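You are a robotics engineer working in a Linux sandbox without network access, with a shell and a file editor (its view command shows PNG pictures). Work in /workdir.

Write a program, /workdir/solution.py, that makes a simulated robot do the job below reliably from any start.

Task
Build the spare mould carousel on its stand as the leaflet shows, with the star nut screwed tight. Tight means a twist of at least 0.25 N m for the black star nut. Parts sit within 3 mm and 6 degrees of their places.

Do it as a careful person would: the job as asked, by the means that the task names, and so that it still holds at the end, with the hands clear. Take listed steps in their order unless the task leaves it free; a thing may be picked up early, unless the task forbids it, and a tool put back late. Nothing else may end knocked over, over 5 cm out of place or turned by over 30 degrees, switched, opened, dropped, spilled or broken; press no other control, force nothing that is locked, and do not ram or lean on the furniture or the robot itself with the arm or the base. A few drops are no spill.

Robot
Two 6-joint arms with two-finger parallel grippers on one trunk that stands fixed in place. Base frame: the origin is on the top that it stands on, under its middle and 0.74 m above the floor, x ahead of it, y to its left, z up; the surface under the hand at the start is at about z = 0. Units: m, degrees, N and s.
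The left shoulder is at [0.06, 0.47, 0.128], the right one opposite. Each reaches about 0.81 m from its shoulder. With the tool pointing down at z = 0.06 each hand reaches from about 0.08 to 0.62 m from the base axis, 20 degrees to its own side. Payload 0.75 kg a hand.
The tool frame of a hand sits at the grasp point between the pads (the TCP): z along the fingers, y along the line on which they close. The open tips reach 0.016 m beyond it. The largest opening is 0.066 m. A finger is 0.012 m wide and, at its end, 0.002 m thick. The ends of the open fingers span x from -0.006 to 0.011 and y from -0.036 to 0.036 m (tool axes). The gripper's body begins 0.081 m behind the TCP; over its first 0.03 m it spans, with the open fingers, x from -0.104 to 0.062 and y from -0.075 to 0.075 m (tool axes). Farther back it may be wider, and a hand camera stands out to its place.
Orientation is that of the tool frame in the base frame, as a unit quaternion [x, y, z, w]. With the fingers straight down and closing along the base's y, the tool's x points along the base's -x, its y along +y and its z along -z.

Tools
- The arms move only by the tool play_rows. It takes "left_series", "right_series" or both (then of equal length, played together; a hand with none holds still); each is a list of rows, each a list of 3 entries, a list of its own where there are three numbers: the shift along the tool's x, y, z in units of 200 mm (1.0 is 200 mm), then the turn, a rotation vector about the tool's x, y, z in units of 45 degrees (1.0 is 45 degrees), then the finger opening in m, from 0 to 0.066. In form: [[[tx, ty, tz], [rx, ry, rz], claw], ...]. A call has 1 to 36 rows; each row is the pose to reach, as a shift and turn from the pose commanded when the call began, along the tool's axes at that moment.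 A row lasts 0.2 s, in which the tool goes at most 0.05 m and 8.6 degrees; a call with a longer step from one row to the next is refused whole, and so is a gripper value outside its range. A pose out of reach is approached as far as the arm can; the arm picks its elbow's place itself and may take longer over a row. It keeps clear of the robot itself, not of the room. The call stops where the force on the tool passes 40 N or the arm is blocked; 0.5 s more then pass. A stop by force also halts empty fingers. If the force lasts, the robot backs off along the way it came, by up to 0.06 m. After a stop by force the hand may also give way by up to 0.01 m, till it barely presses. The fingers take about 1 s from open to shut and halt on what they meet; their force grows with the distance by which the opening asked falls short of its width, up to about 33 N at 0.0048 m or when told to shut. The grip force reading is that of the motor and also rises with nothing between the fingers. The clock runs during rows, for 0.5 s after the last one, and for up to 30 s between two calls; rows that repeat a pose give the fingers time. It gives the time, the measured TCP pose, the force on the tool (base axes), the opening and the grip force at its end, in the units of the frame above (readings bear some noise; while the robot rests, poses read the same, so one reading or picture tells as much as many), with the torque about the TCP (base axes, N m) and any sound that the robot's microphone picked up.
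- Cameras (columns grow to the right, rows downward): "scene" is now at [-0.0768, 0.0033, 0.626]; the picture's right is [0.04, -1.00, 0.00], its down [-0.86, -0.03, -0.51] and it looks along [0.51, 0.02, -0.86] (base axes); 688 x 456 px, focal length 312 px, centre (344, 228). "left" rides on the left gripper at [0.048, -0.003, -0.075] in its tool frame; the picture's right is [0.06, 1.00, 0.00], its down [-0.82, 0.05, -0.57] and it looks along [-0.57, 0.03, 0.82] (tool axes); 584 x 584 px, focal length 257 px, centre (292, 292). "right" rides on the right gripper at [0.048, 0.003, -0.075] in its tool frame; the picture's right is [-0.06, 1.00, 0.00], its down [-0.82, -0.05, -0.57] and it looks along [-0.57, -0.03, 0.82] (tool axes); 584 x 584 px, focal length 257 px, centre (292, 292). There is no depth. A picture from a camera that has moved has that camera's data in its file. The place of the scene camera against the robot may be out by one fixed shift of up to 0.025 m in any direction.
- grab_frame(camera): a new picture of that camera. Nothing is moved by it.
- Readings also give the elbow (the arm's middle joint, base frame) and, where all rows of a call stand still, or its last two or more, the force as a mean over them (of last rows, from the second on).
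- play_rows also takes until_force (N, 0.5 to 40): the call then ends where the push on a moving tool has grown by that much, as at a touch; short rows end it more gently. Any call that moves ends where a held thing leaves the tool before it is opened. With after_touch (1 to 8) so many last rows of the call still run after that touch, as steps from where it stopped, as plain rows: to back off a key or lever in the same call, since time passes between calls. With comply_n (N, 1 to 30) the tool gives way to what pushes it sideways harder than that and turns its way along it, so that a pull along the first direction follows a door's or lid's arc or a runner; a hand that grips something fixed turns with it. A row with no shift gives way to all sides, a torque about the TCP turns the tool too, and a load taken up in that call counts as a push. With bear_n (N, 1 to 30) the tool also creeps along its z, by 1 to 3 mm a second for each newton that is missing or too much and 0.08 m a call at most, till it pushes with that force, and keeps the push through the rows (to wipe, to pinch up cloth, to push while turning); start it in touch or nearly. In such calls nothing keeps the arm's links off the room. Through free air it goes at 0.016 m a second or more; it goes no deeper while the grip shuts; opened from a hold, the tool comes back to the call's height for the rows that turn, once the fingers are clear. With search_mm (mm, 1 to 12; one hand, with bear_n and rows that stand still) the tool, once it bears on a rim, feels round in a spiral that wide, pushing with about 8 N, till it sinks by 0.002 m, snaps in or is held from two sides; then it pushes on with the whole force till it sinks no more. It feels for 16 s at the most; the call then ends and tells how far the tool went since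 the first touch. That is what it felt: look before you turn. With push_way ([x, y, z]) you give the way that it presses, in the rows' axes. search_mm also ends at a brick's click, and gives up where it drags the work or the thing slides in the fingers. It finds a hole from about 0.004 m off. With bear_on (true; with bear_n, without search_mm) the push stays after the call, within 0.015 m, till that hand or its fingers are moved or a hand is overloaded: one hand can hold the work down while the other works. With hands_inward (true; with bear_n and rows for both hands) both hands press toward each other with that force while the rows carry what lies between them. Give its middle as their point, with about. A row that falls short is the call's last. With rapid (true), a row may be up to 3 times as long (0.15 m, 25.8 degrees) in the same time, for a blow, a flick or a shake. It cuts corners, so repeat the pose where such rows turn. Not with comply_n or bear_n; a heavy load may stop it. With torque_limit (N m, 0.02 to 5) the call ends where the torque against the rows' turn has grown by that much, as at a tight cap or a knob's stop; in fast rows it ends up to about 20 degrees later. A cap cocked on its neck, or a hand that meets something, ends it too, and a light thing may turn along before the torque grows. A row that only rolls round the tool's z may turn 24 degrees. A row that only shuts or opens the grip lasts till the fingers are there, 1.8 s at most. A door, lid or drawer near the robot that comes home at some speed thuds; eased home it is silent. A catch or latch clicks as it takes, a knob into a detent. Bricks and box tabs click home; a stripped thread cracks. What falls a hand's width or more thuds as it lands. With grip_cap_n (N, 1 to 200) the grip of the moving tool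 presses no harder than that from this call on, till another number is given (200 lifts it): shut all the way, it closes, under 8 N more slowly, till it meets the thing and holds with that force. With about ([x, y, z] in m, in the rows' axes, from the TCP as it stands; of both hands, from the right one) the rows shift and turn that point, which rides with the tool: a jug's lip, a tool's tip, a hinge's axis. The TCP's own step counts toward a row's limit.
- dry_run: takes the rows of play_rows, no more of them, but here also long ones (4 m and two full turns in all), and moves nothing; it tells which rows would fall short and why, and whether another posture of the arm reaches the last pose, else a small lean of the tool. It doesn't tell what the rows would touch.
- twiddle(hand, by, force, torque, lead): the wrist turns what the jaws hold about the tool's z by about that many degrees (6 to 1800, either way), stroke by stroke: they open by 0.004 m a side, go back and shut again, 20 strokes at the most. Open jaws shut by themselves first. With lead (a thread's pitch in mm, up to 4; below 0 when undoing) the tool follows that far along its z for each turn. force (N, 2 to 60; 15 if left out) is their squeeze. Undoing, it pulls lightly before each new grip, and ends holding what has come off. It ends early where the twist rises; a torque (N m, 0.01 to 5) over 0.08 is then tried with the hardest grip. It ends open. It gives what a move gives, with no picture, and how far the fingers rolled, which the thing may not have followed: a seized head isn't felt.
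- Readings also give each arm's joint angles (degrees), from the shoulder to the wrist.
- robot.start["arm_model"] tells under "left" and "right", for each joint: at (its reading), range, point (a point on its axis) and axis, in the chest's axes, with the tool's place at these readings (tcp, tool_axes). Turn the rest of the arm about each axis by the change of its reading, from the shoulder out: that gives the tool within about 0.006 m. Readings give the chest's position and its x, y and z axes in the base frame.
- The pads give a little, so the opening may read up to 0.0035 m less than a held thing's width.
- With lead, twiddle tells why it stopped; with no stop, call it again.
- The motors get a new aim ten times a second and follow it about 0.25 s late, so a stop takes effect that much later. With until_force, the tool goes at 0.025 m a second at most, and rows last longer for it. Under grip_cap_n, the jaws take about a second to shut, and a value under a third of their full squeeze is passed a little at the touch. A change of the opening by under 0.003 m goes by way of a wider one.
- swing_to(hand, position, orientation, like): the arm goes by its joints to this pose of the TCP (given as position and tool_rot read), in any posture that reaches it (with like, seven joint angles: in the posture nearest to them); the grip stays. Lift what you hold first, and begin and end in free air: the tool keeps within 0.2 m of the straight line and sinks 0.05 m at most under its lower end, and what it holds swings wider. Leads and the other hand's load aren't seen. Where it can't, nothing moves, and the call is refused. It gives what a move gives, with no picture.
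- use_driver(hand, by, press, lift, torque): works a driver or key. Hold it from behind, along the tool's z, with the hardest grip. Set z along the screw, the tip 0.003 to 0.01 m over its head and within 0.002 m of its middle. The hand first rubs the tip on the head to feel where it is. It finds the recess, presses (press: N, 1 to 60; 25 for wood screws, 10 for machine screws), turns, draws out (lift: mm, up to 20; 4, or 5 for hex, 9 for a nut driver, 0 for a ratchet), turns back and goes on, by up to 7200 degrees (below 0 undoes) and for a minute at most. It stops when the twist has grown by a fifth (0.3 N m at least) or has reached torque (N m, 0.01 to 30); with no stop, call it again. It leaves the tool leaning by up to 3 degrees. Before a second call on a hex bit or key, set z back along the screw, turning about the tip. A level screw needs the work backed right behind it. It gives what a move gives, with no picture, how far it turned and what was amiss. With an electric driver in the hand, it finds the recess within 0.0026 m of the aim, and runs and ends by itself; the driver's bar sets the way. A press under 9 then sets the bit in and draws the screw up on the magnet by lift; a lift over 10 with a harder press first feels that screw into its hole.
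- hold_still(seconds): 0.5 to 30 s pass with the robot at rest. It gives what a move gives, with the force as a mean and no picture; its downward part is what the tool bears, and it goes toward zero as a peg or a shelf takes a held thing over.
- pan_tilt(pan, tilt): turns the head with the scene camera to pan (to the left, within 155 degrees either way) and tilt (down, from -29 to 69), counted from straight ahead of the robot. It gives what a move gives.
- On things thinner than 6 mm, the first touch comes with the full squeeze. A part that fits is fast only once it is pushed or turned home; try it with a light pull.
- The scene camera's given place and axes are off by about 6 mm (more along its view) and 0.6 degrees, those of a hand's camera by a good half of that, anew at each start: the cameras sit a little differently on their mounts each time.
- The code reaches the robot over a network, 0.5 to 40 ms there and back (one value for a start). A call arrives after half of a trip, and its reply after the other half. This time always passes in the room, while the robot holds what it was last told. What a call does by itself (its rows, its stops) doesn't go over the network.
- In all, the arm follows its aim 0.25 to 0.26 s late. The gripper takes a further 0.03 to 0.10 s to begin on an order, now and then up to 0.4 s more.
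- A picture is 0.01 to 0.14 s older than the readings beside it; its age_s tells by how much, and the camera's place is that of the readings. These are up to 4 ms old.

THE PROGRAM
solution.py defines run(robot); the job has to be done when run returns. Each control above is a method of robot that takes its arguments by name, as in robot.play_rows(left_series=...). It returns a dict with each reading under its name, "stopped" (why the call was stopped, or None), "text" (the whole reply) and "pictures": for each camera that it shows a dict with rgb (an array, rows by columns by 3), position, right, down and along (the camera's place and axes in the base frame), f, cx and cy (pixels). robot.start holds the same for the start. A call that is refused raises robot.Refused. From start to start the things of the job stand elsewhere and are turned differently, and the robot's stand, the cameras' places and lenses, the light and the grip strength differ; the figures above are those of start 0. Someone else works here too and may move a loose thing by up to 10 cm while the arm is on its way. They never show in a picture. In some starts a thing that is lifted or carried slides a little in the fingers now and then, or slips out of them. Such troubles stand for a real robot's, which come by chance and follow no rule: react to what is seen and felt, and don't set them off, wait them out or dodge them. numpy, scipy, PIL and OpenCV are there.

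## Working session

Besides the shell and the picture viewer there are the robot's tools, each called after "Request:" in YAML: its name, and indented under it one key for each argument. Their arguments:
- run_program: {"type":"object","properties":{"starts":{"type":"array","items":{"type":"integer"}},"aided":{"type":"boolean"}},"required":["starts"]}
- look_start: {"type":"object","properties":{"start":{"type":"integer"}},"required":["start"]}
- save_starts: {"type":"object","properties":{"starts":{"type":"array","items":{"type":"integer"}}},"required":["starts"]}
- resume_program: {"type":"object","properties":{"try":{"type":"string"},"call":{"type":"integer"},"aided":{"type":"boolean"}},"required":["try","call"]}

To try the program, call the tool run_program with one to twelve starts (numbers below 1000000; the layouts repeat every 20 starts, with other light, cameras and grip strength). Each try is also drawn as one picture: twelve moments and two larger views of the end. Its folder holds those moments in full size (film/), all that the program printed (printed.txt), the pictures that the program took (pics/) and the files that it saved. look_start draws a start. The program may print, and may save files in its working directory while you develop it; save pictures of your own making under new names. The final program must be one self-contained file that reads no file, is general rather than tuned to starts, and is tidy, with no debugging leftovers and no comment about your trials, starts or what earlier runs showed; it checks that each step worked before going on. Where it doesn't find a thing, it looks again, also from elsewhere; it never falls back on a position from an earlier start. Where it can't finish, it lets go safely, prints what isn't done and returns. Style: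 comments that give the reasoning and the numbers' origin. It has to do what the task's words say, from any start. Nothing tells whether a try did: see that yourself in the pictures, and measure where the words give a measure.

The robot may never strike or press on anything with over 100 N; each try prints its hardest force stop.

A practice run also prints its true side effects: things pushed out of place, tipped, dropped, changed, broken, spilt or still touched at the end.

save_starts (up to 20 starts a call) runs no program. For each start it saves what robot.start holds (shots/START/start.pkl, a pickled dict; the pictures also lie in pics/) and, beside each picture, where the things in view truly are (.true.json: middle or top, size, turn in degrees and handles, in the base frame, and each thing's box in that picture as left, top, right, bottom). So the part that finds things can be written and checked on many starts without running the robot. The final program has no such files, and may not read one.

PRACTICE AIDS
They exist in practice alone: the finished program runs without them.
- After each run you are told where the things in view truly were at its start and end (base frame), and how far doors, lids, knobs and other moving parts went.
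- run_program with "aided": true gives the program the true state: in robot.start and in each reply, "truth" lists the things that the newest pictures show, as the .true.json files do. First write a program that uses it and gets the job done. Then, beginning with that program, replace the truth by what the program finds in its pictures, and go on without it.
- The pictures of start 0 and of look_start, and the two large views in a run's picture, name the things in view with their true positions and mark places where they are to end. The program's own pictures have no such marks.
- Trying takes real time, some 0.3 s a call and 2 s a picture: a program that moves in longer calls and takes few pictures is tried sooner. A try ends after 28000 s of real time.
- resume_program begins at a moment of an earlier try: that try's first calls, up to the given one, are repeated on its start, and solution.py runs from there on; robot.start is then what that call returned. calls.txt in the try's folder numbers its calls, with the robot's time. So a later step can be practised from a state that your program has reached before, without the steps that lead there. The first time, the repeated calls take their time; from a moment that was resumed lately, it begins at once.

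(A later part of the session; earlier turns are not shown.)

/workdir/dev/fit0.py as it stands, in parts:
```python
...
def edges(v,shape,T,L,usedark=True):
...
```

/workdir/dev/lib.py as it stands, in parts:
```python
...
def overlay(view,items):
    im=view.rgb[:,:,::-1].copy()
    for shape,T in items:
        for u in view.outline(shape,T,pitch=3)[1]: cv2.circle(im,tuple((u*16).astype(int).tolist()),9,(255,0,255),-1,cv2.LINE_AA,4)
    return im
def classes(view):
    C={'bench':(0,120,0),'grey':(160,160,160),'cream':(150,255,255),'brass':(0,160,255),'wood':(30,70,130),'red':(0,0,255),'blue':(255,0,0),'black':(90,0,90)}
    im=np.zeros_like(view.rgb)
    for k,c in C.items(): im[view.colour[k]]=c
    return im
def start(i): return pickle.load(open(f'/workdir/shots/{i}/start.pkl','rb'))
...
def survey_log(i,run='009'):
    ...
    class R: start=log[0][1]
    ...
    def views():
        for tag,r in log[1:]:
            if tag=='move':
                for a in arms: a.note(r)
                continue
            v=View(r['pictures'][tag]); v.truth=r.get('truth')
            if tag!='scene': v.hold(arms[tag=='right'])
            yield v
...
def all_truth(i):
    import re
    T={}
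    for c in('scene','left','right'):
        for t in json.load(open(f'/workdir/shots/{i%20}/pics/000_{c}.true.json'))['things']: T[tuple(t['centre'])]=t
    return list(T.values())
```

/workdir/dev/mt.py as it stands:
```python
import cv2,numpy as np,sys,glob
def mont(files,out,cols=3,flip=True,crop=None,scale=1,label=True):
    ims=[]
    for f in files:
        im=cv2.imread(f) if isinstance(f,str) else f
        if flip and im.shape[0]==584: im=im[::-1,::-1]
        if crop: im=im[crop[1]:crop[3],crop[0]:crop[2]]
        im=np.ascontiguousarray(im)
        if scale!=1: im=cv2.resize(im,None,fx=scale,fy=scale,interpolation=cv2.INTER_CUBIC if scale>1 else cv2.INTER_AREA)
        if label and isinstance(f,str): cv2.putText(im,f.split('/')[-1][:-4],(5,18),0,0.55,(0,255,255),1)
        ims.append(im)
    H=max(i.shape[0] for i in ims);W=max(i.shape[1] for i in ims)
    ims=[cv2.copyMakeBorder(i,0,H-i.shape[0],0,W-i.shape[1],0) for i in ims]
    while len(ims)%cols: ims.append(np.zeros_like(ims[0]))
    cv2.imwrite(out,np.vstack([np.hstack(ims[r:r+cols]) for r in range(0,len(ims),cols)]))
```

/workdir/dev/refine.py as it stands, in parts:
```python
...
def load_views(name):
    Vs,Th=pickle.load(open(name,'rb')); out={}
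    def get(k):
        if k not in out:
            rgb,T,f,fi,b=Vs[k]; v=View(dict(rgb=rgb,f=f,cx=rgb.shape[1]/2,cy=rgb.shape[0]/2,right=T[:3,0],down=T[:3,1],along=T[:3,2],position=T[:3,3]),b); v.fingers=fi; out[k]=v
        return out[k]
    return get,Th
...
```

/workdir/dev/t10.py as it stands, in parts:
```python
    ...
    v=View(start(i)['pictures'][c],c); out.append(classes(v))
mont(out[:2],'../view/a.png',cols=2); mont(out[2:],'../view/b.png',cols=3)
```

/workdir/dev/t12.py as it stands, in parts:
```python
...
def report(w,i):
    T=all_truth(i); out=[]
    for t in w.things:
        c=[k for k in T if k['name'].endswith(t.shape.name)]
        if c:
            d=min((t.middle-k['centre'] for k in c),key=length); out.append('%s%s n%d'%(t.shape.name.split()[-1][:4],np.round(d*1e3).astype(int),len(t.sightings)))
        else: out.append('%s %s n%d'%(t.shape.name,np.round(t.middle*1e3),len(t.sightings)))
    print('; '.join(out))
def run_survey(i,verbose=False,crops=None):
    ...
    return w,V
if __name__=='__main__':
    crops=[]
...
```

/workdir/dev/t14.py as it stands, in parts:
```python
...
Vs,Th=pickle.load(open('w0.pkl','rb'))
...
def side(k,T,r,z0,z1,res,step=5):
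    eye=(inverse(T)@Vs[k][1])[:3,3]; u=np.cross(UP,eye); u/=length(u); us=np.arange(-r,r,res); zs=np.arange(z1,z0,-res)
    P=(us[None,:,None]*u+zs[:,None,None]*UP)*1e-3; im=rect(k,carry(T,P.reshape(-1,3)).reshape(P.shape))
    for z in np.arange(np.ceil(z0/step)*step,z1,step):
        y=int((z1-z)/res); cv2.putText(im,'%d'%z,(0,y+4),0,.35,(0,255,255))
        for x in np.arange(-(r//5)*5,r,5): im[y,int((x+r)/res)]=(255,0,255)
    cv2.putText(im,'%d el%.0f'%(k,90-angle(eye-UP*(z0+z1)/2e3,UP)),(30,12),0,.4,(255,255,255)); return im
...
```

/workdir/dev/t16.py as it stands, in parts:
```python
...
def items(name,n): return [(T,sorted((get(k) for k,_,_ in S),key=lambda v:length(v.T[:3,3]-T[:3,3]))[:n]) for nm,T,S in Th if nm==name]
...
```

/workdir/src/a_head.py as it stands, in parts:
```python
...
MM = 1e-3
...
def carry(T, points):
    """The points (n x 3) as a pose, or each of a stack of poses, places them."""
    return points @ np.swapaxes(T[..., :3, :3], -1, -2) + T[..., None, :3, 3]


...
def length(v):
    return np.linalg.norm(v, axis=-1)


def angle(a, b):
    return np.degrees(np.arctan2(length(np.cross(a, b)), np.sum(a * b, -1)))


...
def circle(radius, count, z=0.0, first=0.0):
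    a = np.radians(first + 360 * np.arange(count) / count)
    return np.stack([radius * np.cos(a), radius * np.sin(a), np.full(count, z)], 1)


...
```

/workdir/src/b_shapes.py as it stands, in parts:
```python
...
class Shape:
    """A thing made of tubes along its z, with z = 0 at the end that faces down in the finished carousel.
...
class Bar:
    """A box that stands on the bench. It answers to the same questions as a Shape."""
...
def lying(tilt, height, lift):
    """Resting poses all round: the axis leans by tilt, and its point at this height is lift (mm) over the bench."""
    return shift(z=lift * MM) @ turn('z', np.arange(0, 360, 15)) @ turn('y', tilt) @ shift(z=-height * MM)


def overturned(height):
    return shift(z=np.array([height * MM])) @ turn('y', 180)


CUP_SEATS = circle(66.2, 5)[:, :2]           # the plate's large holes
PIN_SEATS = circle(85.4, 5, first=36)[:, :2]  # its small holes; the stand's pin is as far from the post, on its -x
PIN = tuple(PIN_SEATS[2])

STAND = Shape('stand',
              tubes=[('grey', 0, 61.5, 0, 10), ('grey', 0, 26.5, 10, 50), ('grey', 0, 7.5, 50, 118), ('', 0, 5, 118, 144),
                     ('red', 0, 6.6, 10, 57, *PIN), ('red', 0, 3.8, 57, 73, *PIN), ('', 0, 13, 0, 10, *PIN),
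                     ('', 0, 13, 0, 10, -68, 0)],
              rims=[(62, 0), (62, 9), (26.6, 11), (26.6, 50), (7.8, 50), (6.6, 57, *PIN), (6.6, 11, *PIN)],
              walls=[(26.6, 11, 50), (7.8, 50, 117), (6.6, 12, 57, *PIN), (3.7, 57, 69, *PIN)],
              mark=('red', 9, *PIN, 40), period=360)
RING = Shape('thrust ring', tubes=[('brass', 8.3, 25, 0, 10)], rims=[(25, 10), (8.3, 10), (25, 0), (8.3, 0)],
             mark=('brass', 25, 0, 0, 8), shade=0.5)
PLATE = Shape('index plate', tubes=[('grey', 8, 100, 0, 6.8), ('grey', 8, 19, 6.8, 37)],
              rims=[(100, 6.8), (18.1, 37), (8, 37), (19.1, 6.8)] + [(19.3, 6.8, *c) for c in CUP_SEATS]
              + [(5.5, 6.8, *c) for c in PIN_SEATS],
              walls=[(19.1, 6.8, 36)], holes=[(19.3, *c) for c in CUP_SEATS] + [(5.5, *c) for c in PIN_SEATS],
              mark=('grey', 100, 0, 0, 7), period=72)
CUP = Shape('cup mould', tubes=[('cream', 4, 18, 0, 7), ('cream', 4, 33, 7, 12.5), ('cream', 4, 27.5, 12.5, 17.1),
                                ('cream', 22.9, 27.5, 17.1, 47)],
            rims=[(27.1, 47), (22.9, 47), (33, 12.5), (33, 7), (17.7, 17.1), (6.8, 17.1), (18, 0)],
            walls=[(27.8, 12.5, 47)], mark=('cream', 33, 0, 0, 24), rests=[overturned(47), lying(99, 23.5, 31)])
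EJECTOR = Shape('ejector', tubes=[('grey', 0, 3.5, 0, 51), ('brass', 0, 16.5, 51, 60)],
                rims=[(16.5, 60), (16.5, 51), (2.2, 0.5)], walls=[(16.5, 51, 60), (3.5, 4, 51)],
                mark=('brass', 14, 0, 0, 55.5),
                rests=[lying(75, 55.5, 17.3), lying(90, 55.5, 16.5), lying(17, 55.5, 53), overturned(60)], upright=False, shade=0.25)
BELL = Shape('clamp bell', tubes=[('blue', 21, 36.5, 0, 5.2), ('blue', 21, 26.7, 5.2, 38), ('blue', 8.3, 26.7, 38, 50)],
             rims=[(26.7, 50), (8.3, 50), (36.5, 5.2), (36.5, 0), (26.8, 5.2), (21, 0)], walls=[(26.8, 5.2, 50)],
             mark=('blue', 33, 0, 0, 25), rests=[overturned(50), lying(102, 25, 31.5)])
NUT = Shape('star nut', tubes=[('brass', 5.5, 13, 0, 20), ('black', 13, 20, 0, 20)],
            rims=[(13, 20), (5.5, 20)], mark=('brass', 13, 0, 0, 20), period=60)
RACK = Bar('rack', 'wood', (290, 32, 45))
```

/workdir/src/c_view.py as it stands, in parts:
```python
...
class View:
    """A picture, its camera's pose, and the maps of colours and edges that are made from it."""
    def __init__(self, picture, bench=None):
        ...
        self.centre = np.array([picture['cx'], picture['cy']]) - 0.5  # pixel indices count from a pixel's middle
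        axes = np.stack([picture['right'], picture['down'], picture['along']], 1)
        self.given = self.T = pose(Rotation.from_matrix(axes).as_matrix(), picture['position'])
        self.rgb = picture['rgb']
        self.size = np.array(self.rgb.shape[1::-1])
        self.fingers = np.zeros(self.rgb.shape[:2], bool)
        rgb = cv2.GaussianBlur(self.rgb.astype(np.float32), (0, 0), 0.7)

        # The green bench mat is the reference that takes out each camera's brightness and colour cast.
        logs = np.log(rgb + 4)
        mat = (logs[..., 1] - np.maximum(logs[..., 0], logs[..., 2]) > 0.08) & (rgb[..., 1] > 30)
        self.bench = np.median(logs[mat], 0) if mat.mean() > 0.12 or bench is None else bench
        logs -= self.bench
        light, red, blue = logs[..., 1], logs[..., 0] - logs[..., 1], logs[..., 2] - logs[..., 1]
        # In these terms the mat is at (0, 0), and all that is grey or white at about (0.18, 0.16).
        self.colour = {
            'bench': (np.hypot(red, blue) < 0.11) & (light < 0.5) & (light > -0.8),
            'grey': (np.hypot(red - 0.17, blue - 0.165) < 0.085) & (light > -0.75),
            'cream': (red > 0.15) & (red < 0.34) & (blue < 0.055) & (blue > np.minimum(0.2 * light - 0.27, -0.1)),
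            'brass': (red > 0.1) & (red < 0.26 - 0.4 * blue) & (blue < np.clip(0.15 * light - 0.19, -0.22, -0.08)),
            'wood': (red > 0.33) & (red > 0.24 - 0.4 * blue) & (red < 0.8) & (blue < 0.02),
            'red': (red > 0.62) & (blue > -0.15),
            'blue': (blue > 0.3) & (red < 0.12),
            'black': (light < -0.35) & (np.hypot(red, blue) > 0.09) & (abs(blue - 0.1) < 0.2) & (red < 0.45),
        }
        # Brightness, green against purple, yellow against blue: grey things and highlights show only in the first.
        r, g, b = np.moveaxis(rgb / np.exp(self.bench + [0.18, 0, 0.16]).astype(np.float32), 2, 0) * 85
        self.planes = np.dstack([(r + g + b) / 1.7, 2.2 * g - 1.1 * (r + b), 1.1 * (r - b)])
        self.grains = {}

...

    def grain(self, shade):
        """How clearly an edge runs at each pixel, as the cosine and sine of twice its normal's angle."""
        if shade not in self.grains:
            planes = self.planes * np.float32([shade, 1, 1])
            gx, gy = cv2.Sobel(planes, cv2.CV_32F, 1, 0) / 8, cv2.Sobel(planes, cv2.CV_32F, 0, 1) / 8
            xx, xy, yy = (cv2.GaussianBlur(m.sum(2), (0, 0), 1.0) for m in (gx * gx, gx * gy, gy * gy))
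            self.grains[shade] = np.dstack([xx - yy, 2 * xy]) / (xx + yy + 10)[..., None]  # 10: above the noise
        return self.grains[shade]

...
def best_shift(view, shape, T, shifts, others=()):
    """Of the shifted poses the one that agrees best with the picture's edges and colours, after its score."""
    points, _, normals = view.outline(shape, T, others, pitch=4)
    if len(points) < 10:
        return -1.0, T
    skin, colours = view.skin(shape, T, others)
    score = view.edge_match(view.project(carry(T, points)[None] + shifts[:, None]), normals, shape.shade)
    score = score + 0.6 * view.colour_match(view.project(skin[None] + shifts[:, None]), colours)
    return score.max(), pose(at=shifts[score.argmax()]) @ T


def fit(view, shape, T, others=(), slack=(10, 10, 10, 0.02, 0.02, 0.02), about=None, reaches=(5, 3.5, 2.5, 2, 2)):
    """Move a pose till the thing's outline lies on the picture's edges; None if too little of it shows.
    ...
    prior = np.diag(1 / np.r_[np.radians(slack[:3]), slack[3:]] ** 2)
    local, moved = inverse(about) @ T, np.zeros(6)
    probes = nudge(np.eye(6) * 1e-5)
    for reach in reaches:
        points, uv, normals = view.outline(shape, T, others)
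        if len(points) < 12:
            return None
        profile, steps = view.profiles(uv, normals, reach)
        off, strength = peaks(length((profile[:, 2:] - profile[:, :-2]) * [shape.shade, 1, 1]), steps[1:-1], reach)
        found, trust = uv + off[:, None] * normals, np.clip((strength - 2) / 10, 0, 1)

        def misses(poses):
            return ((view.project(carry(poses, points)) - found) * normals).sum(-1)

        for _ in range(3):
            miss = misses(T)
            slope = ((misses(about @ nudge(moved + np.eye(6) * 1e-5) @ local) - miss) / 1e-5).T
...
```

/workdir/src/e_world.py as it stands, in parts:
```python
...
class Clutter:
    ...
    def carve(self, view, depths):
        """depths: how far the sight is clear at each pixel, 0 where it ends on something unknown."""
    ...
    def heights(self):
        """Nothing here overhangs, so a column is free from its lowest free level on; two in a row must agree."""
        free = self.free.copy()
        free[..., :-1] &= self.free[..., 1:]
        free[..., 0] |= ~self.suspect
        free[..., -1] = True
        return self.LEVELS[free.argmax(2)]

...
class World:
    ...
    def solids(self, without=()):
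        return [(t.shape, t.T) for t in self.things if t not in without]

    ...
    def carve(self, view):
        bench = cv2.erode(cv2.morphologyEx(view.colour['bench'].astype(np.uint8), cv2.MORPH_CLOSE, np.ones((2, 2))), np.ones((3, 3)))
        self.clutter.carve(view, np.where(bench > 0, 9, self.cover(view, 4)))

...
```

View /workdir/view/a.png

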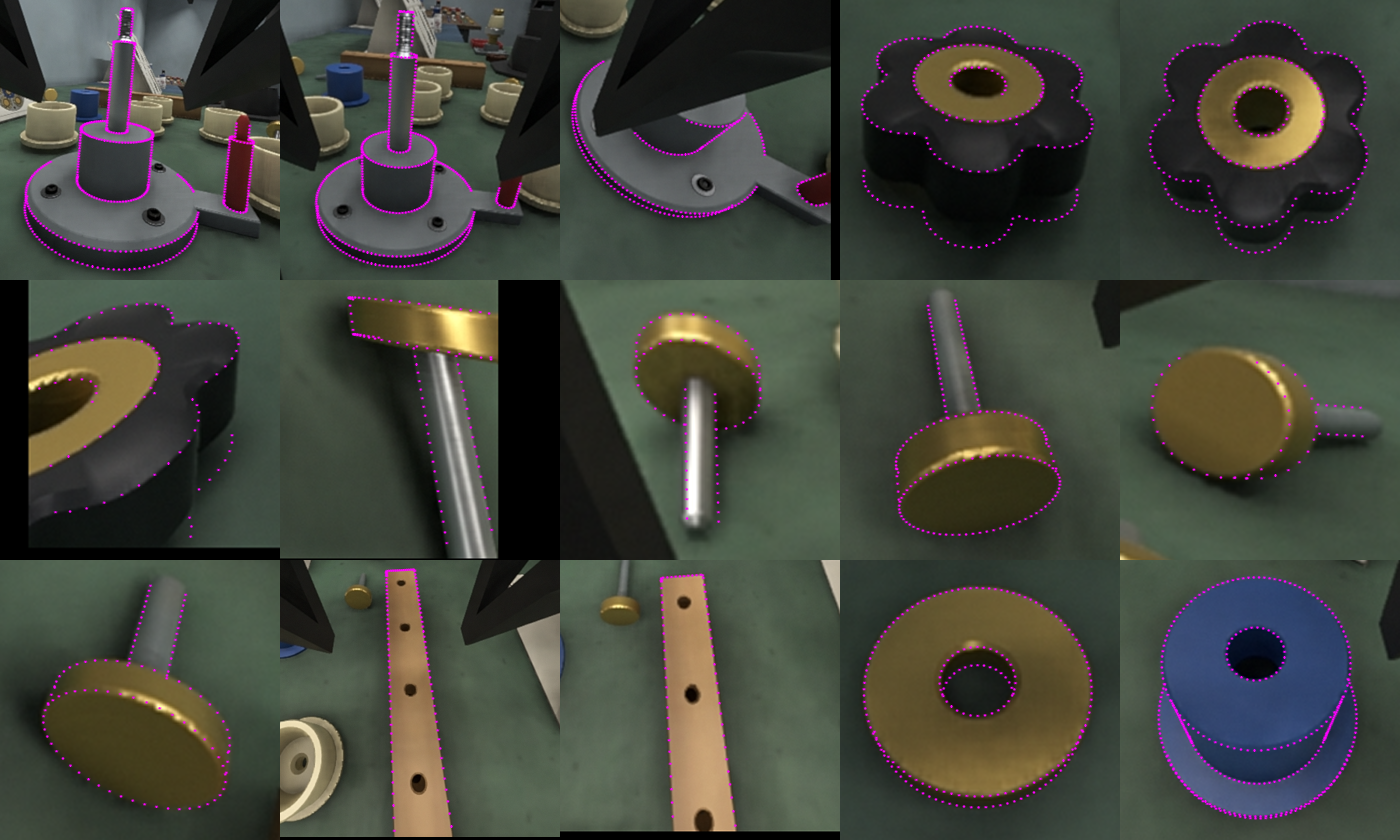

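```bash
cd /workdir/dev; python3 - <<'E'
from lib import *
seen=set()
for t in all_truth(0):
    if t['name'] not in seen: seen.add(t['name']); print({k:v for k,v in t.items() if k!='box'})
E
cat > t15.py <<'E'
from t14 import *
from refine import load_views
get,_=load_views('w0.pkl')
out=[]
for n,T,S in Th:
    if n=='ejector':
        ks=sorted((k for k,_,_ in S),key=lambda k:length(Vs[k][1][:3,3]-T[:3,3])/np.sin(np.radians(angle(T[:3,2],Vs[k][1][:3,3]-T[:3,3])))**3)
        out+=[side(k,fit(get(k),EJECTOR,T,slack=(2,2,2,.003,.003,.001)).T,20,-8,66,.17) for k in ks[:1]]
mont(out,'../view/a.png',cols=5,flip=False)
E
cd ..; python3 - <<'E'
s=open('src/b_shapes.py').read()
a=s.index("CUP_SEATS = ")
s=s[:a]+'''CUP_SEATS = circle(66.2, 5)[:, :2]            # the plate's large holes
PIN_SEATS = circle(85.3, 5, first=36)[:, :2]  # its small holes; the stand's pin is as far from the post, on its -x
PIN = tuple(PIN_SEATS[2])
LOBES = circle(15.3, 6)[:, :2]

STAND = Shape('stand',
              tubes=[('grey', 0, 61.4, 0, 11), ('grey', 0, 27, 11, 50), ('grey', 0, 7.9, 50, 118), ('', 0, 4.5, 118, 142),
                     ('red', 0, 6.7, 10, 57, *PIN), ('red', 0, 3.8, 57, 73, *PIN), ('', 0, 13, 0, 11, *PIN),
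                     ('', 0, 13, 0, 11, -68, 0)],
              rims=[(61.9, 0), (61.9, 9), (27.1, 11.5), (27.1, 50.2), (7.9, 50.2), (7.9, 116.9), (4, 142), (6.7, 56.7, *PIN),
                    (6.7, 11.5, *PIN)],
              walls=[(27.1, 12, 50), (7.9, 50, 117), (4.5, 122, 141), (6.7, 12, 57, *PIN), (3.8, 57, 68, *PIN)],
              mark=('red', 9, *PIN, 40), period=360)
RING = Shape('thrust ring', tubes=[('brass', 8.4, 25, 0, 9.5)], rims=[(25.05, 9.3), (8.4, 9.3), (24.9, 0), (8.4, 0)],
             mark=('brass', 25, 0, 0, 8), shade=0.5)
PLATE = Shape('index plate', tubes=[('grey', 8, 100, 0, 6.8), ('grey', 8, 19, 6.8, 37)],
              rims=[(100, 6.8), (18.1, 37), (8, 37), (19.1, 6.8)] + [(19.3, 6.8, *c) for c in CUP_SEATS]
              + [(5.5, 6.8, *c) for c in PIN_SEATS],
              walls=[(19.1, 6.8, 36)], holes=[(19.3, *c) for c in CUP_SEATS] + [(5.5, *c) for c in PIN_SEATS],
              mark=('grey', 100, 0, 0, 7), period=72)
CUP = Shape('cup mould', tubes=[('cream', 4, 18, 0, 7), ('cream', 4, 33, 7, 12.5), ('cream', 4, 27.5, 12.5, 17.1),
                                ('cream', 22.9, 27.5, 17.1, 47)],
            rims=[(27.1, 47), (22.9, 47), (33, 12.5), (33, 7), (17.7, 17.1), (6.8, 17.1), (18, 0)],
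            walls=[(27.8, 12.5, 47)], mark=('cream', 33, 0, 0, 24), rests=[overturned(47), lying(99, 23.5, 31)])
EJECTOR = Shape('ejector', tubes=[('grey', 0, 3.9, 0, 51), ('brass', 0, 16.2, 51, 60)],
                rims=[(16.2, 60), (16.2, 51)], walls=[(16.2, 51, 59), (3.9, 4, 51)], mark=('brass', 14, 0, 0, 55.5),
                rests=[lying(76.5, 55.5, 16.8), lying(90, 55.5, 16.2), lying(17, 55.5, 53), overturned(60)],
                upright=False, shade=0.1)
BELL = Shape('clamp bell', tubes=[('blue', 21, 36.6, 0, 5.3), ('blue', 21, 27, 5.3, 38), ('blue', 8.4, 27, 38, 49.6)],
             rims=[(27, 49.6), (8.4, 49.6), (36.6, 5.3), (36.6, 0), (27, 5.3), (21, 0)], walls=[(27, 5.3, 49.6)],
             mark=('blue', 33, 0, 0, 25), rests=[overturned(49.6), lying(102, 25, 31.5)])
NUT = Shape('star nut', tubes=[('brass', 5.7, 13.1, 0, 20), ('black', 13.1, 19.3, 3.5, 18.9)]
            + [('black', 0, 8.7, 3.5, 18.3, *c) for c in LOBES],
            rims=[(13.1, 20), (5.7, 19)] + [(8.7, 18.3, *c) for c in LOBES], mark=('brass', 13, 0, 0, 20), period=60)
RACK = Bar('rack', 'wood', (272, 34, 44))
'''
open('src/b_shapes.py','w').write(s)
E
cd dev; python3 t15.py
```

```text
{'name': 'brass thrust ring', 'centre': [0.493, 0.387, 0.005], 'size': [0.05, 0.05, 0.01], 'yaw': -124.0, 'tilt': 0, 'foot_top_z': [0.0, 0.01]}
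{'name': 'index plate', 'centre': [0.172, 0.246, 0.019], 'size': [0.2, 0.2, 0.037], 'yaw': 10.0, 'tilt': 0, 'foot_top_z': [0.0, 0.037]}
{'name': 'nylon cup mould', 'centre': [0.415, -0.02, 0.024], 'size': [0.066, 0.066, 0.047], 'yaw': -173.0, 'tilt': 0, 'foot_top_z': [0.0, 0.047]}
{'name': 'brass ejector', 'centre': [0.109, 0.003, 0.011], 'size': [0.033, 0.033, 0.06], 'yaw': 154.0, 'tilt': 75, 'foot_top_z': [-0.013, 0.035]}
{'name': 'blue clamp bell', 'centre': [0.433, -0.168, 0.025], 'size': [0.073, 0.073, 0.05], 'yaw': 120.0, 'tilt': 0, 'foot_top_z': [0.0, 0.05]}
{'name': 'black star nut', 'centre': [0.383, 0.156, 0.01], 'size': [0.047, 0.047, 0.02], 'yaw': -58.0, 'tilt': 0, 'foot_top_z': [0.0, 0.02]}
{'name': 'carousel leaflet', 'centre': [0.615, 0.04, 0.133], 'size': [0.42, 0.193, 0.265], 'yaw': -91.0, 'tilt': 0, 'foot_top_z': [0.0, 0.265]}
{'name': 'guide pillar', 'centre': [0.42, 0.455, 0.066], 'size': [0.016, 0.016, 0.121], 'yaw': -90.0, 'tilt': 0, 'foot_top_z': [0.005, 0.126]}
```

View /workdir/view/a.png

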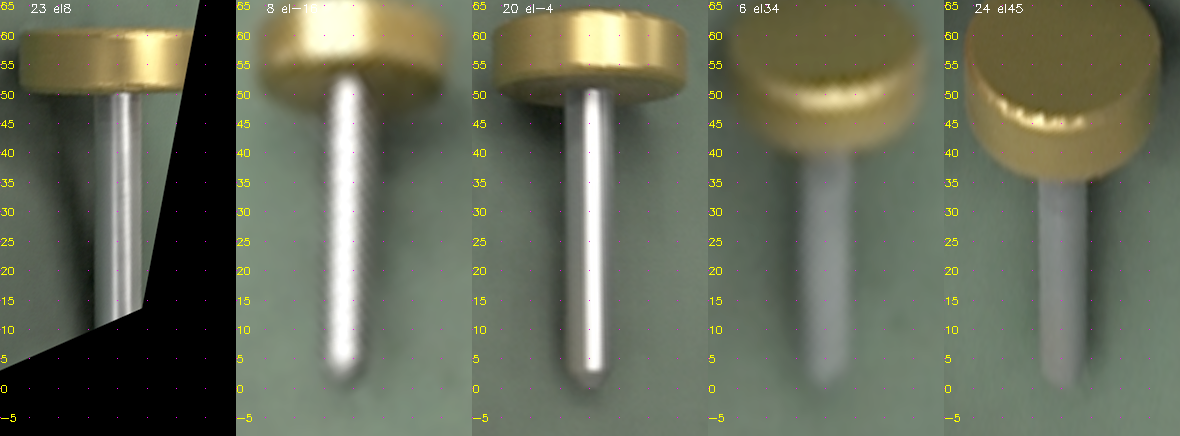

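```bash
cd /workdir/dev; cat > t17.py <<'E'
from t12 import *
crops=[];maps=[]
def hmap(w):
    H=w.clutter.heights(); im=cv2.applyColorMap((np.sqrt(H/.29)*255).astype(np.uint8),cv2.COLORMAP_JET); im=cv2.resize(im,None,fx=3,fy=3,interpolation=0)
    for t in w.things:
        for p in carry(t.T,t.shape.hull): u=((p[:2]-BENCH[0])/.008*3+1).astype(int); im[np.clip(u[0],0,im.shape[0]-1),np.clip(u[1],0,im.shape[1]-1)]=255
    return im[::-1,::-1]
if __name__=='__main__':
  for i in map(int,sys.argv[1:]):
    t=time.time(); w,V=run_survey(i,False,crops); print(i,len(w.things),len(w.history),'%.0fs'%(time.time()-t)); report(w,i)
    for v in V: w.carve(v)
    maps.append(hmap(w))
  mont(maps,'../view/b.png',cols=3,flip=False); mont(crops,'../view/a.png',cols=9,flip=False)
E
python3 t17.py 0 1 7 11 12 14
```

```text
0 16 16 18s
stand [323.  51.  71.] n5; plat[ 2  1 -1] n4; rack [ 348. -304.   22.] n5; bell[3 1 0] n6; moul[3 1 0] n5; moul[ 3  1 -1] n5; moul[3 1 0] n5; moul[3 0 0] n5; moul[ 2  1 -1] n4; ring[3 2 0] n4; nut[3 2 0] n6; ejec[4 0 1] n5; ejec[ 3 -1  0] n4; ejec[3 2 1] n4; ejec[ 4  0 -1] n3; ejec[4 1 0] n2
1 16 16 16s
stand [324.  53.  71.] n4; plat[ 4  4 -1] n5; rack [ 349. -304.   22.] n4; bell[ 6  1 -1] n5; moul[5 0 0] n4; moul[5 1 0] n4; moul[4 2 0] n4; moul[ 2  2 -1] n3; moul[ 3  4 -1] n3; ring[5 4 0] n4; nut[4 3 0] n6; ejec[1 1 1] n3; ejec[ 5  3 -2] n5; ejec[1 0 0] n2; ejec[5 3 0] n5; ejec[ 4  2 -1] n5
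7 16 17 18s
stand [323.  51.  71.] n5; plat[2 1 0] n4; rack [ 348. -307.   22.] n5; bell[4 0 0] n6; moul[ 6 -1  0] n4; moul[ 2 -4  0] n3; moul[ 2 -1  0] n3; moul[ 1 -1  0] n3; moul[ 1  1 -1] n3; ring[3 2 0] n4; nut[3 2 0] n5; ejec[ 3 -2 -1] n5; ejec[ 3 -1 -2] n5; ejec[ 3  1 -3] n3; ejec[ 0 -1  0] n3; ejec[ 4 -3  0] n2
11 16 16 18s
stand [318.  48.  71.] n5; plat[-1 -1 -1] n6; rack [ 341. -308.   22.] n5; bell[-5 -2  0] n3; moul[-2 -4  0] n6; moul[-3 -4  0] n5; moul[-3 -3  0] n4; moul[-5 -2  0] n3; moul[-1 -4 -1] n5; ring[ 3 -1  0] n4; nut[ 0 -2  0] n5; ejec[-2 -1 -2] n5; ejec[-2 -6  1] n4; ejec[-3 -6  1] n4; ejec[-3 -6  0] n4; ejec[  1 -16  -4] n1
12 15 17 21s
stand [324.  50.  71.] n6; plat[ 3 -1 -1] n6; rack [ 349. -306.   22.] n5; bell[ 4 -1  0] n3; moul[ 5 -1 -1] n4; moul[ 4 -1  0] n5; moul[ 4  0 -1] n5; moul[ 3 -1  0] n4; moul[ 4 -1  0] n3; ring[5 0 0] n3; nut[4 0 0] n5; ejec[3 1 3] n3; ejec[4 0 0] n3; ejec[4 0 0] n3; ejec[ 8 -8  4] n1
14 16 20 23s
stand [322.  50.  71.] n2; plat[ 3  1 -1] n3; rack [ 345. -306.   22.] n4; bell[2 0 0] n5; moul[ 0 -1  0] n3; ring[5 1 0] n4; nut[5 0 0] n4; ejec[ 1 -1 -1] n1; ejec[ 3 -3  0] n3; ejec[1 0 0] n5; ejec[3 1 1] n4; moul[3 0 0] n1; moul[1 0 0] n3; ejec[1 0 0] n3; moul[-1  0  0] n1; moul[ 1  2 -1] n1
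```

View /workdir/view/a.png

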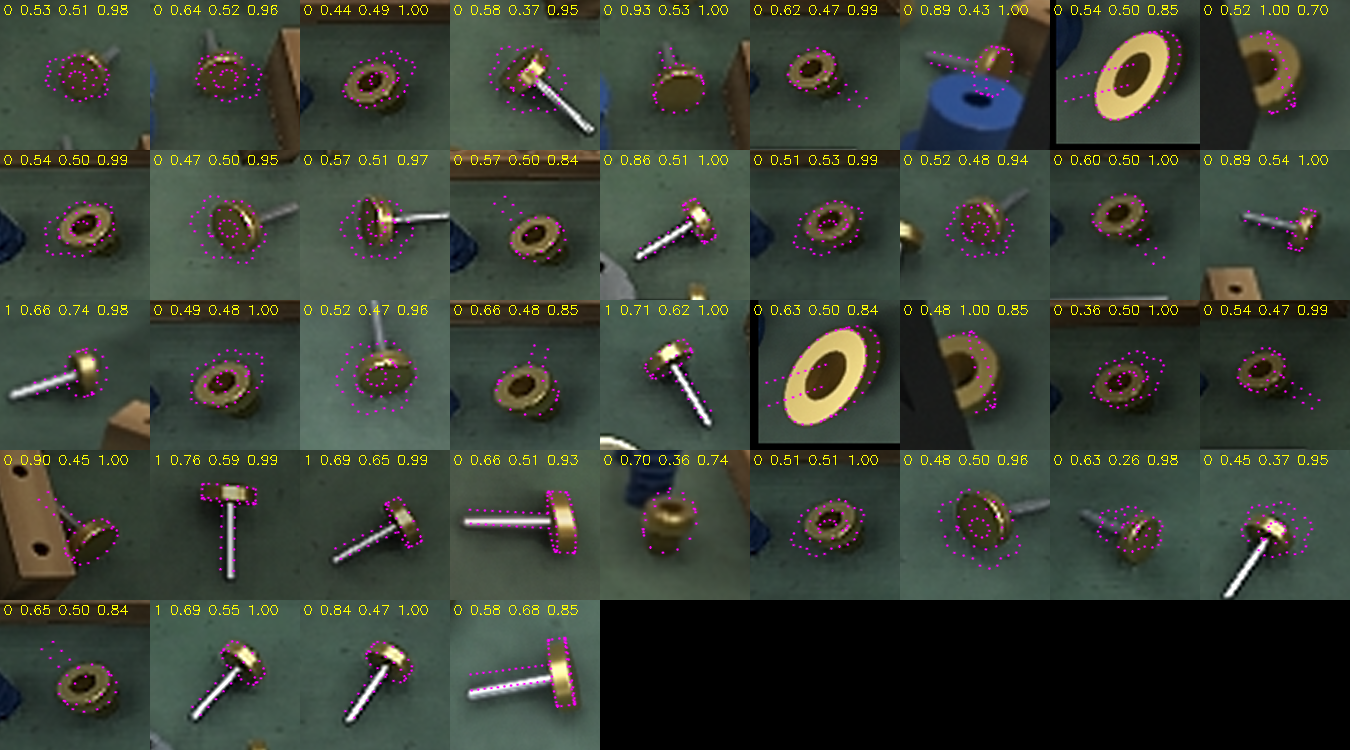

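View /workdir/view/b.png

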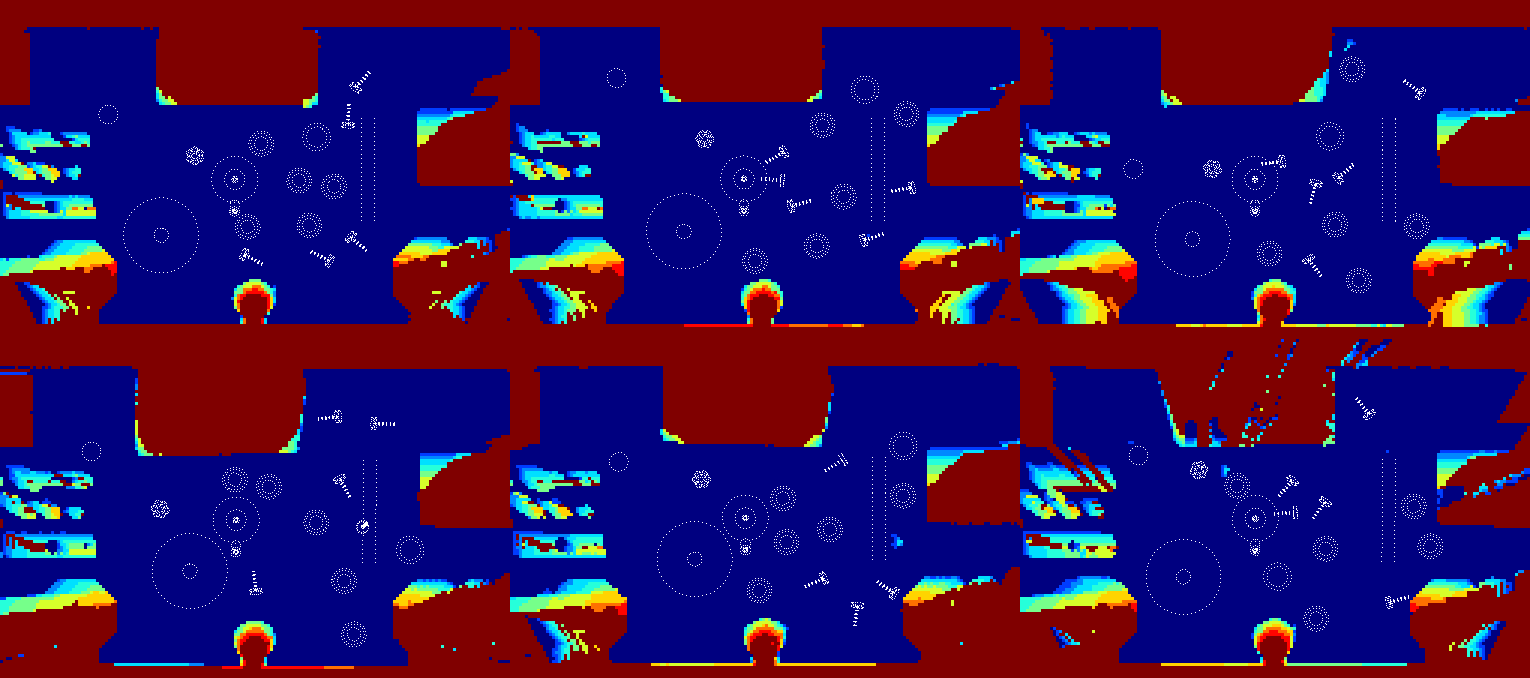

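```bash
cd /workdir/dev; python3 t12.py 14 | cut -c1-260; cat > t18.py <<'E'
from t12 import *
w,V=run_survey(14)
mont([im for v in V[1:5] for im in (overlay(v,w.solids()),classes(v))],'../view/a.png',cols=4,scale=.6)
print([np.exp(v.bench).round() for v in V])
E
python3 t18.py
```

```text
scene 7.6s align [0. 0. 0.] left [-0.21  0.41 -0.29] [-3.02 -1.04  3.33] [st 0.91 1.2 pl 1.0 0.7 ra 0.96 0.5 be 0.97 0.6 mo 0.92 0.1 mo 0.9 0.3 mo 0.92 0.4 mo 0.91 0.2 mo 0.95 0.4 ri 0.93 0.4 nu 0.96 0.3 ej 0.97 0.0 ej 0.93 0.1 ej 0.69 0.1 ej 0.84 0.1]
left 1.5s align [-2.7  2.1  3.3] left [-0.    0.    0.01] [0.   0.01 0.01] [be 0.98 0.6 nu 0.93 0.3]
left 0.8s align [-0.6 -0.3 -0.3] left [-0.02 -0.01  0.01] [-0.02  0.09  0.01] [ri 0.8 0.4 nu 0.82 0.2]
left 0.7s align [0. 0. 0.] left [ 0.03 -0.01  0.01] [-0.03 -0.12 -0.02] [ri 0.89 0.5]
left 1.0s align [0. 0. 0.] left [ 0.01 -0.05  0.  ] [-0.19 -0.03 -0.11] [be 0.97 0.8]
right 2.3s align [-0.9  0.6 -2.4] left [ 0.    0.01 -0.  ] [-0.04 -0.   -0.  ] [st 0.95 1.1 pl 0.72 2.7 ra 0.98 1.0 be 0.96 1.6 ri 0.9 0.6 nu 0.94 0.8 ej 0.72 0.6 ej 0.64 0.9 ej 0.74 0.5 mo 0.83 1.2 mo 0.96 1.4]
right 1.7s align [-0.6 -0.3  0. ] left [-0.01 -0.02  0.03] [ 0.01 -0.04  0.36] [ra 1.0 0.4 mo 0.91 1.0 ej 0.9 1.2 ej 0.81 1.3 ej 0.87 0.0]
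right 1.4s align [0. 0. 0.] left [-0.01 -0.   -0.1 ] [-0.23  0.18  0.13] [ra 0.99 1.8 mo 0.94 0.7 ej 0.74 1.1 ej 0.93 1.1 mo 0.89 0.5 ej 0.71 1.0 mo 0.94 0.5]
right 1.9s align [0. 0. 0.] left [-0.1   0.05 -0.1 ] [-0.17  0.28 -0.39] [pl 0.87 1.1 be 0.96 1.4 ej 0.7 1.0 ej 0.78 2.5 mo 0.93 1.1 ej 0.65 6.2 mo 0.87 0.3]
14 16
stand [322.  50.  71.] n2; plat[ 3  1 -1] n3; rack [ 345. -306.   22.] n4; bell[2 0 0] n5; moul[ 0 -1  0] n3; ring[5 1 0] n4; nut[5 0 0] n4; ejec[ 1 -1 -1] n1; ejec[ 3 -3  0] n3; ejec[1 0 0] n5; ejec[3 1 1] n4; moul[3 0 0] n1; moul[1 0 0] n3; ejec[1 0 0] n3; m
[ 0.85 -0.26  0.2  -2.1  -1.24 -1.    0.    0.02  0.   -0.08 -0.06 -0.  ] [-0.25 -0.08 -0.01] [-0.16  0.12  0.08]
[-0.81 -0.77  0.32  1.36  0.21 -2.48  0.    0.05 -0.01 -0.    0.01  0.  ] [-0.23 -0.09 -0.05] [-0.15  0.15  0.08]
[array([69., 90., 80.], dtype=float32), array([ 95., 109.,  98.], dtype=float32), array([ 93., 109.,  94.], dtype=float32), array([84., 97., 85.], dtype=float32), array([100., 116., 102.], dtype=float32), array([ 84., 107.,  96.], dtype=float32), array([ 82., 105.,  94.], dtype=float32), array([ 82., 105.,  94.], dtype=float32), array([ 81., 104.,  93.], dtype=float32)]
```

View /workdir/view/a.png

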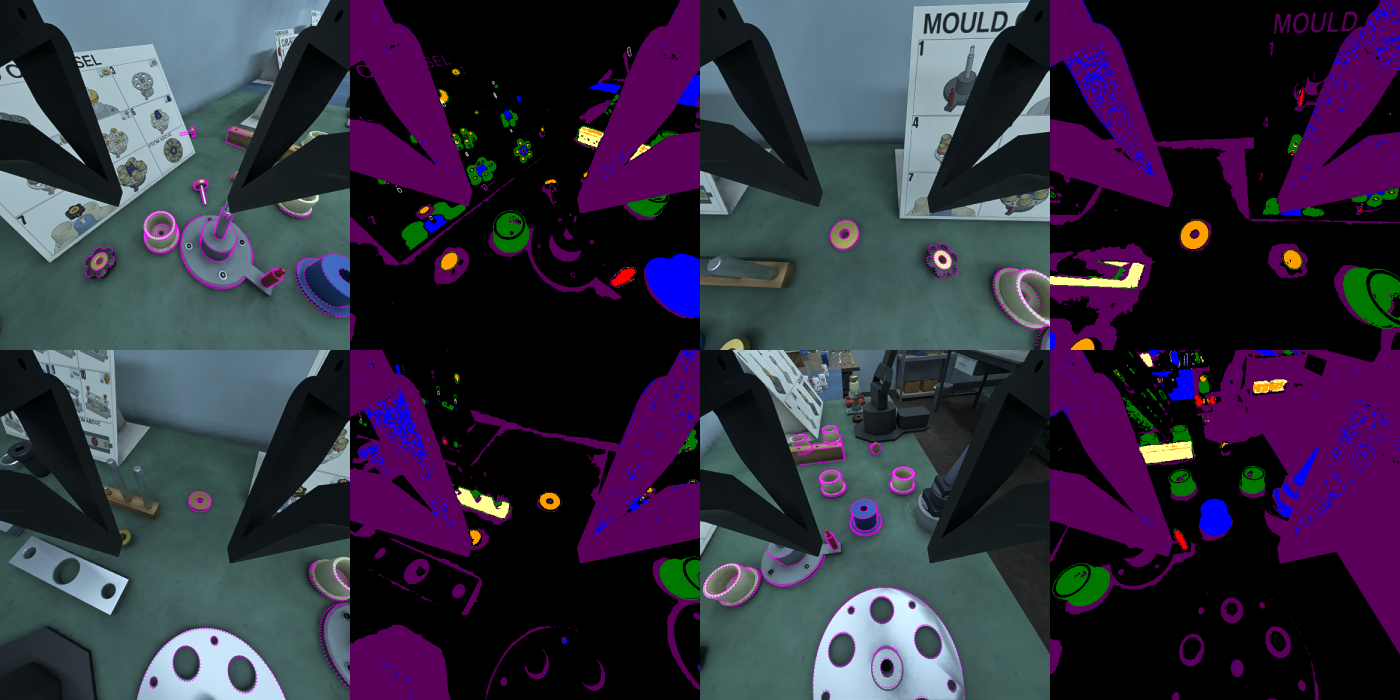

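```bash
cd /workdir; python3 - <<'E'
s=open('src/c_view.py').read()
a=s.index("        # The green bench mat is the reference"); b=s.index("        logs -= self.bench")
s=s[:a]+'''        # The green bench mat is the reference that takes out each camera's brightness and colour cast. A camera's
        # first picture is a wide one, in which most of what is greenish is the mat; later ones start from that.
        logs = np.log(rgb + 4)
        some = logs[::3, ::3].reshape(-1, 3)
        if bench is None:
            bench = np.median(some[(some @ [-0.5, 1, -0.5] > 0.1) & (some[:, 1] > 3.8)], 0)
        for _ in range(3):
            off = some - bench
            mat = (np.hypot(off[:, 0] - off[:, 1], off[:, 2] - off[:, 1]) < 0.08) & (abs(off[:, 1]) < 0.5)
            bench = np.median(some[mat], 0) if mat.mean() > 0.1 else bench
        self.bench = bench
'''+s[b:]
s=s.replace('''        # Brightness, green against''','''        # A thin polished stem blurs with what is behind it.
        self.colour['steel'] = ndimage.binary_dilation((np.hypot(red - 0.17, blue - 0.165) < 0.115) & (light > -0.6))
        # Brightness, green against''')
s=s.replace('''    def grain(self, shade):''','''    def shade(self, shape, T):
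        """Highlights matter only from near by, where they stand apart from the true edges."""
        return shape.shade if length(T[:3, 3] - self.T[:3, 3]) < 0.9 * MM * self.f else max(shape.shade, 0.5)

    def grain(self, shade):''')
s=s.replace("normals, shape.shade)","normals, view.shade(shape, T))").replace("* [shape.shade, 1, 1])","* [view.shade(shape, T), 1, 1])")
open('src/c_view.py','w').write(s)
s=open('src/b_shapes.py').read()
s=s.replace("('grey', 0, 3.9, 0, 51)","('steel', 0, 3.9, 0, 51)")
open('src/b_shapes.py','w').write(s)
s=open('dev/lib.py').read()
s=s.replace("v=View(r['pictures'][tag]);","v=View(r['pictures'][tag],View(R.start['pictures'][tag]).bench);")
open('dev/lib.py','w').write(s)
E
cd dev; python3 - <<'E'
from lib import *
o=[]
for i in range(20):
    s=start(i)
    for c in('scene','left','right'):
        v=View(s['pictures'][c]); o.append([v.bench[1],v.bench[0]-v.bench[1],v.bench[2]-v.bench[1],v.colour['bench'].mean()])
o=np.array(o); print(o.min(0),o.max(0))
E
python3 t17.py 0 1 7 11 12 14 | cut -c1-400
```

```text
[ 4.1554 -0.3515 -0.2472  0.2   ] [ 4.7627 -0.1038 -0.0402  0.4407]
0 16 16 16s
stand [323.  52.  71.] n5; plat[2 2 0] n4; rack [ 349. -304.   22.] n5; bell[3 2 0] n6; moul[3 1 0] n5; moul[ 3  1 -1] n5; moul[3 1 0] n5; moul[4 1 0] n5; moul[ 2  1 -1] n5; ring[3 2 0] n4; nut[3 2 0] n6; ejec[4 1 1] n5; ejec[4 2 0] n4; ejec[3 0 1] n4; ejec[2 3 0] n4; ejec[ 2  1 -1] n3
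1 16 16 17s
stand [324.  53.  71.] n4; plat[ 4  4 -1] n5; rack [ 348. -303.   22.] n4; bell[4 1 0] n5; moul[3 1 0] n4; moul[4 1 0] n4; moul[3 2 0] n4; moul[ 3  2 -1] n3; moul[ 3  4 -1] n4; ring[5 3 0] n4; nut[4 3 0] n6; ejec[2 2 0] n4; ejec[ 3  3 -2] n6; ejec[ 4  2 -1] n2; ejec[4 3 1] n6; ejec[4 2 0] n5
7 16 17 13s
stand [323.  50.  71.] n5; plat[2 1 0] n4; rack [ 347. -308.   22.] n5; bell[ 3 -1  0] n5; moul[ 4 -2  0] n4; moul[ 2 -3  0] n3; moul[ 2 -1  0] n3; moul[ 1 -1  0] n3; moul[ 1  0 -1] n3; ring[3 2 0] n4; nut[3 1 0] n5; ejec[ 3 -2  0] n5; ejec[ 3  0 -1] n5; ejec[ 2 -1 -2] n3; ejec[ 1 -1  2] n3; ejec[ 4 -4  0] n2
11 16 16 14s
stand [319.  48.  71.] n5; plat[ 0 -1 -1] n6; rack [ 342. -308.   22.] n5; bell[-5 -2  0] n3; moul[-1 -3 -1] n6; moul[-2 -3  0] n5; moul[-3 -2  0] n4; moul[-4 -2  0] n3; moul[ 0 -4 -1] n6; ring[ 3 -1  0] n4; nut[ 1 -2  0] n5; ejec[-1 -1 -2] n5; ejec[-3 -5 -1] n4; ejec[-2 -6  0] n4; ejec[ 0 -5  0] n4; ejec[  5 -10  -7] n1
12 16 17 13s
stand [324.  50.  71.] n6; plat[ 3 -1 -1] n6; rack [ 349. -306.   22.] n6; bell[ 5 -1  0] n4; moul[ 5 -1  0] n4; moul[ 4 -1  0] n5; moul[4 0 0] n5; moul[3 0 0] n4; moul[ 4 -2  0] n3; ring[4 0 0] n3; nut[4 0 0] n5; ejec[ 5 -1 -2] n2; ejec[ 4 -1  0] n3; ejec[3 0 0] n3; ejec[ 4  0 -1] n3; ejec[196 625   1] n1
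14 16 16 16s
stand [323.  50.  71.] n4; plat[ 4  2 -1] n5; rack [ 345. -306.   22.] n6; bell[2 1 0] n5; moul[-2  0  0] n3; moul[ 1  1 -1] n5; moul[ 3 -1  0] n6; moul[-1 -1  0] n4; moul[ 1  2 -1] n3; ring[6 0 0] n4; nut[5 0 0] n4; ejec[0 1 1] n2; ejec[ 2 -3  0] n4; ejec[ 2 -1  0] n6; ejec[ 1 -1  0] n5; ejec[3 1 0] n4
```

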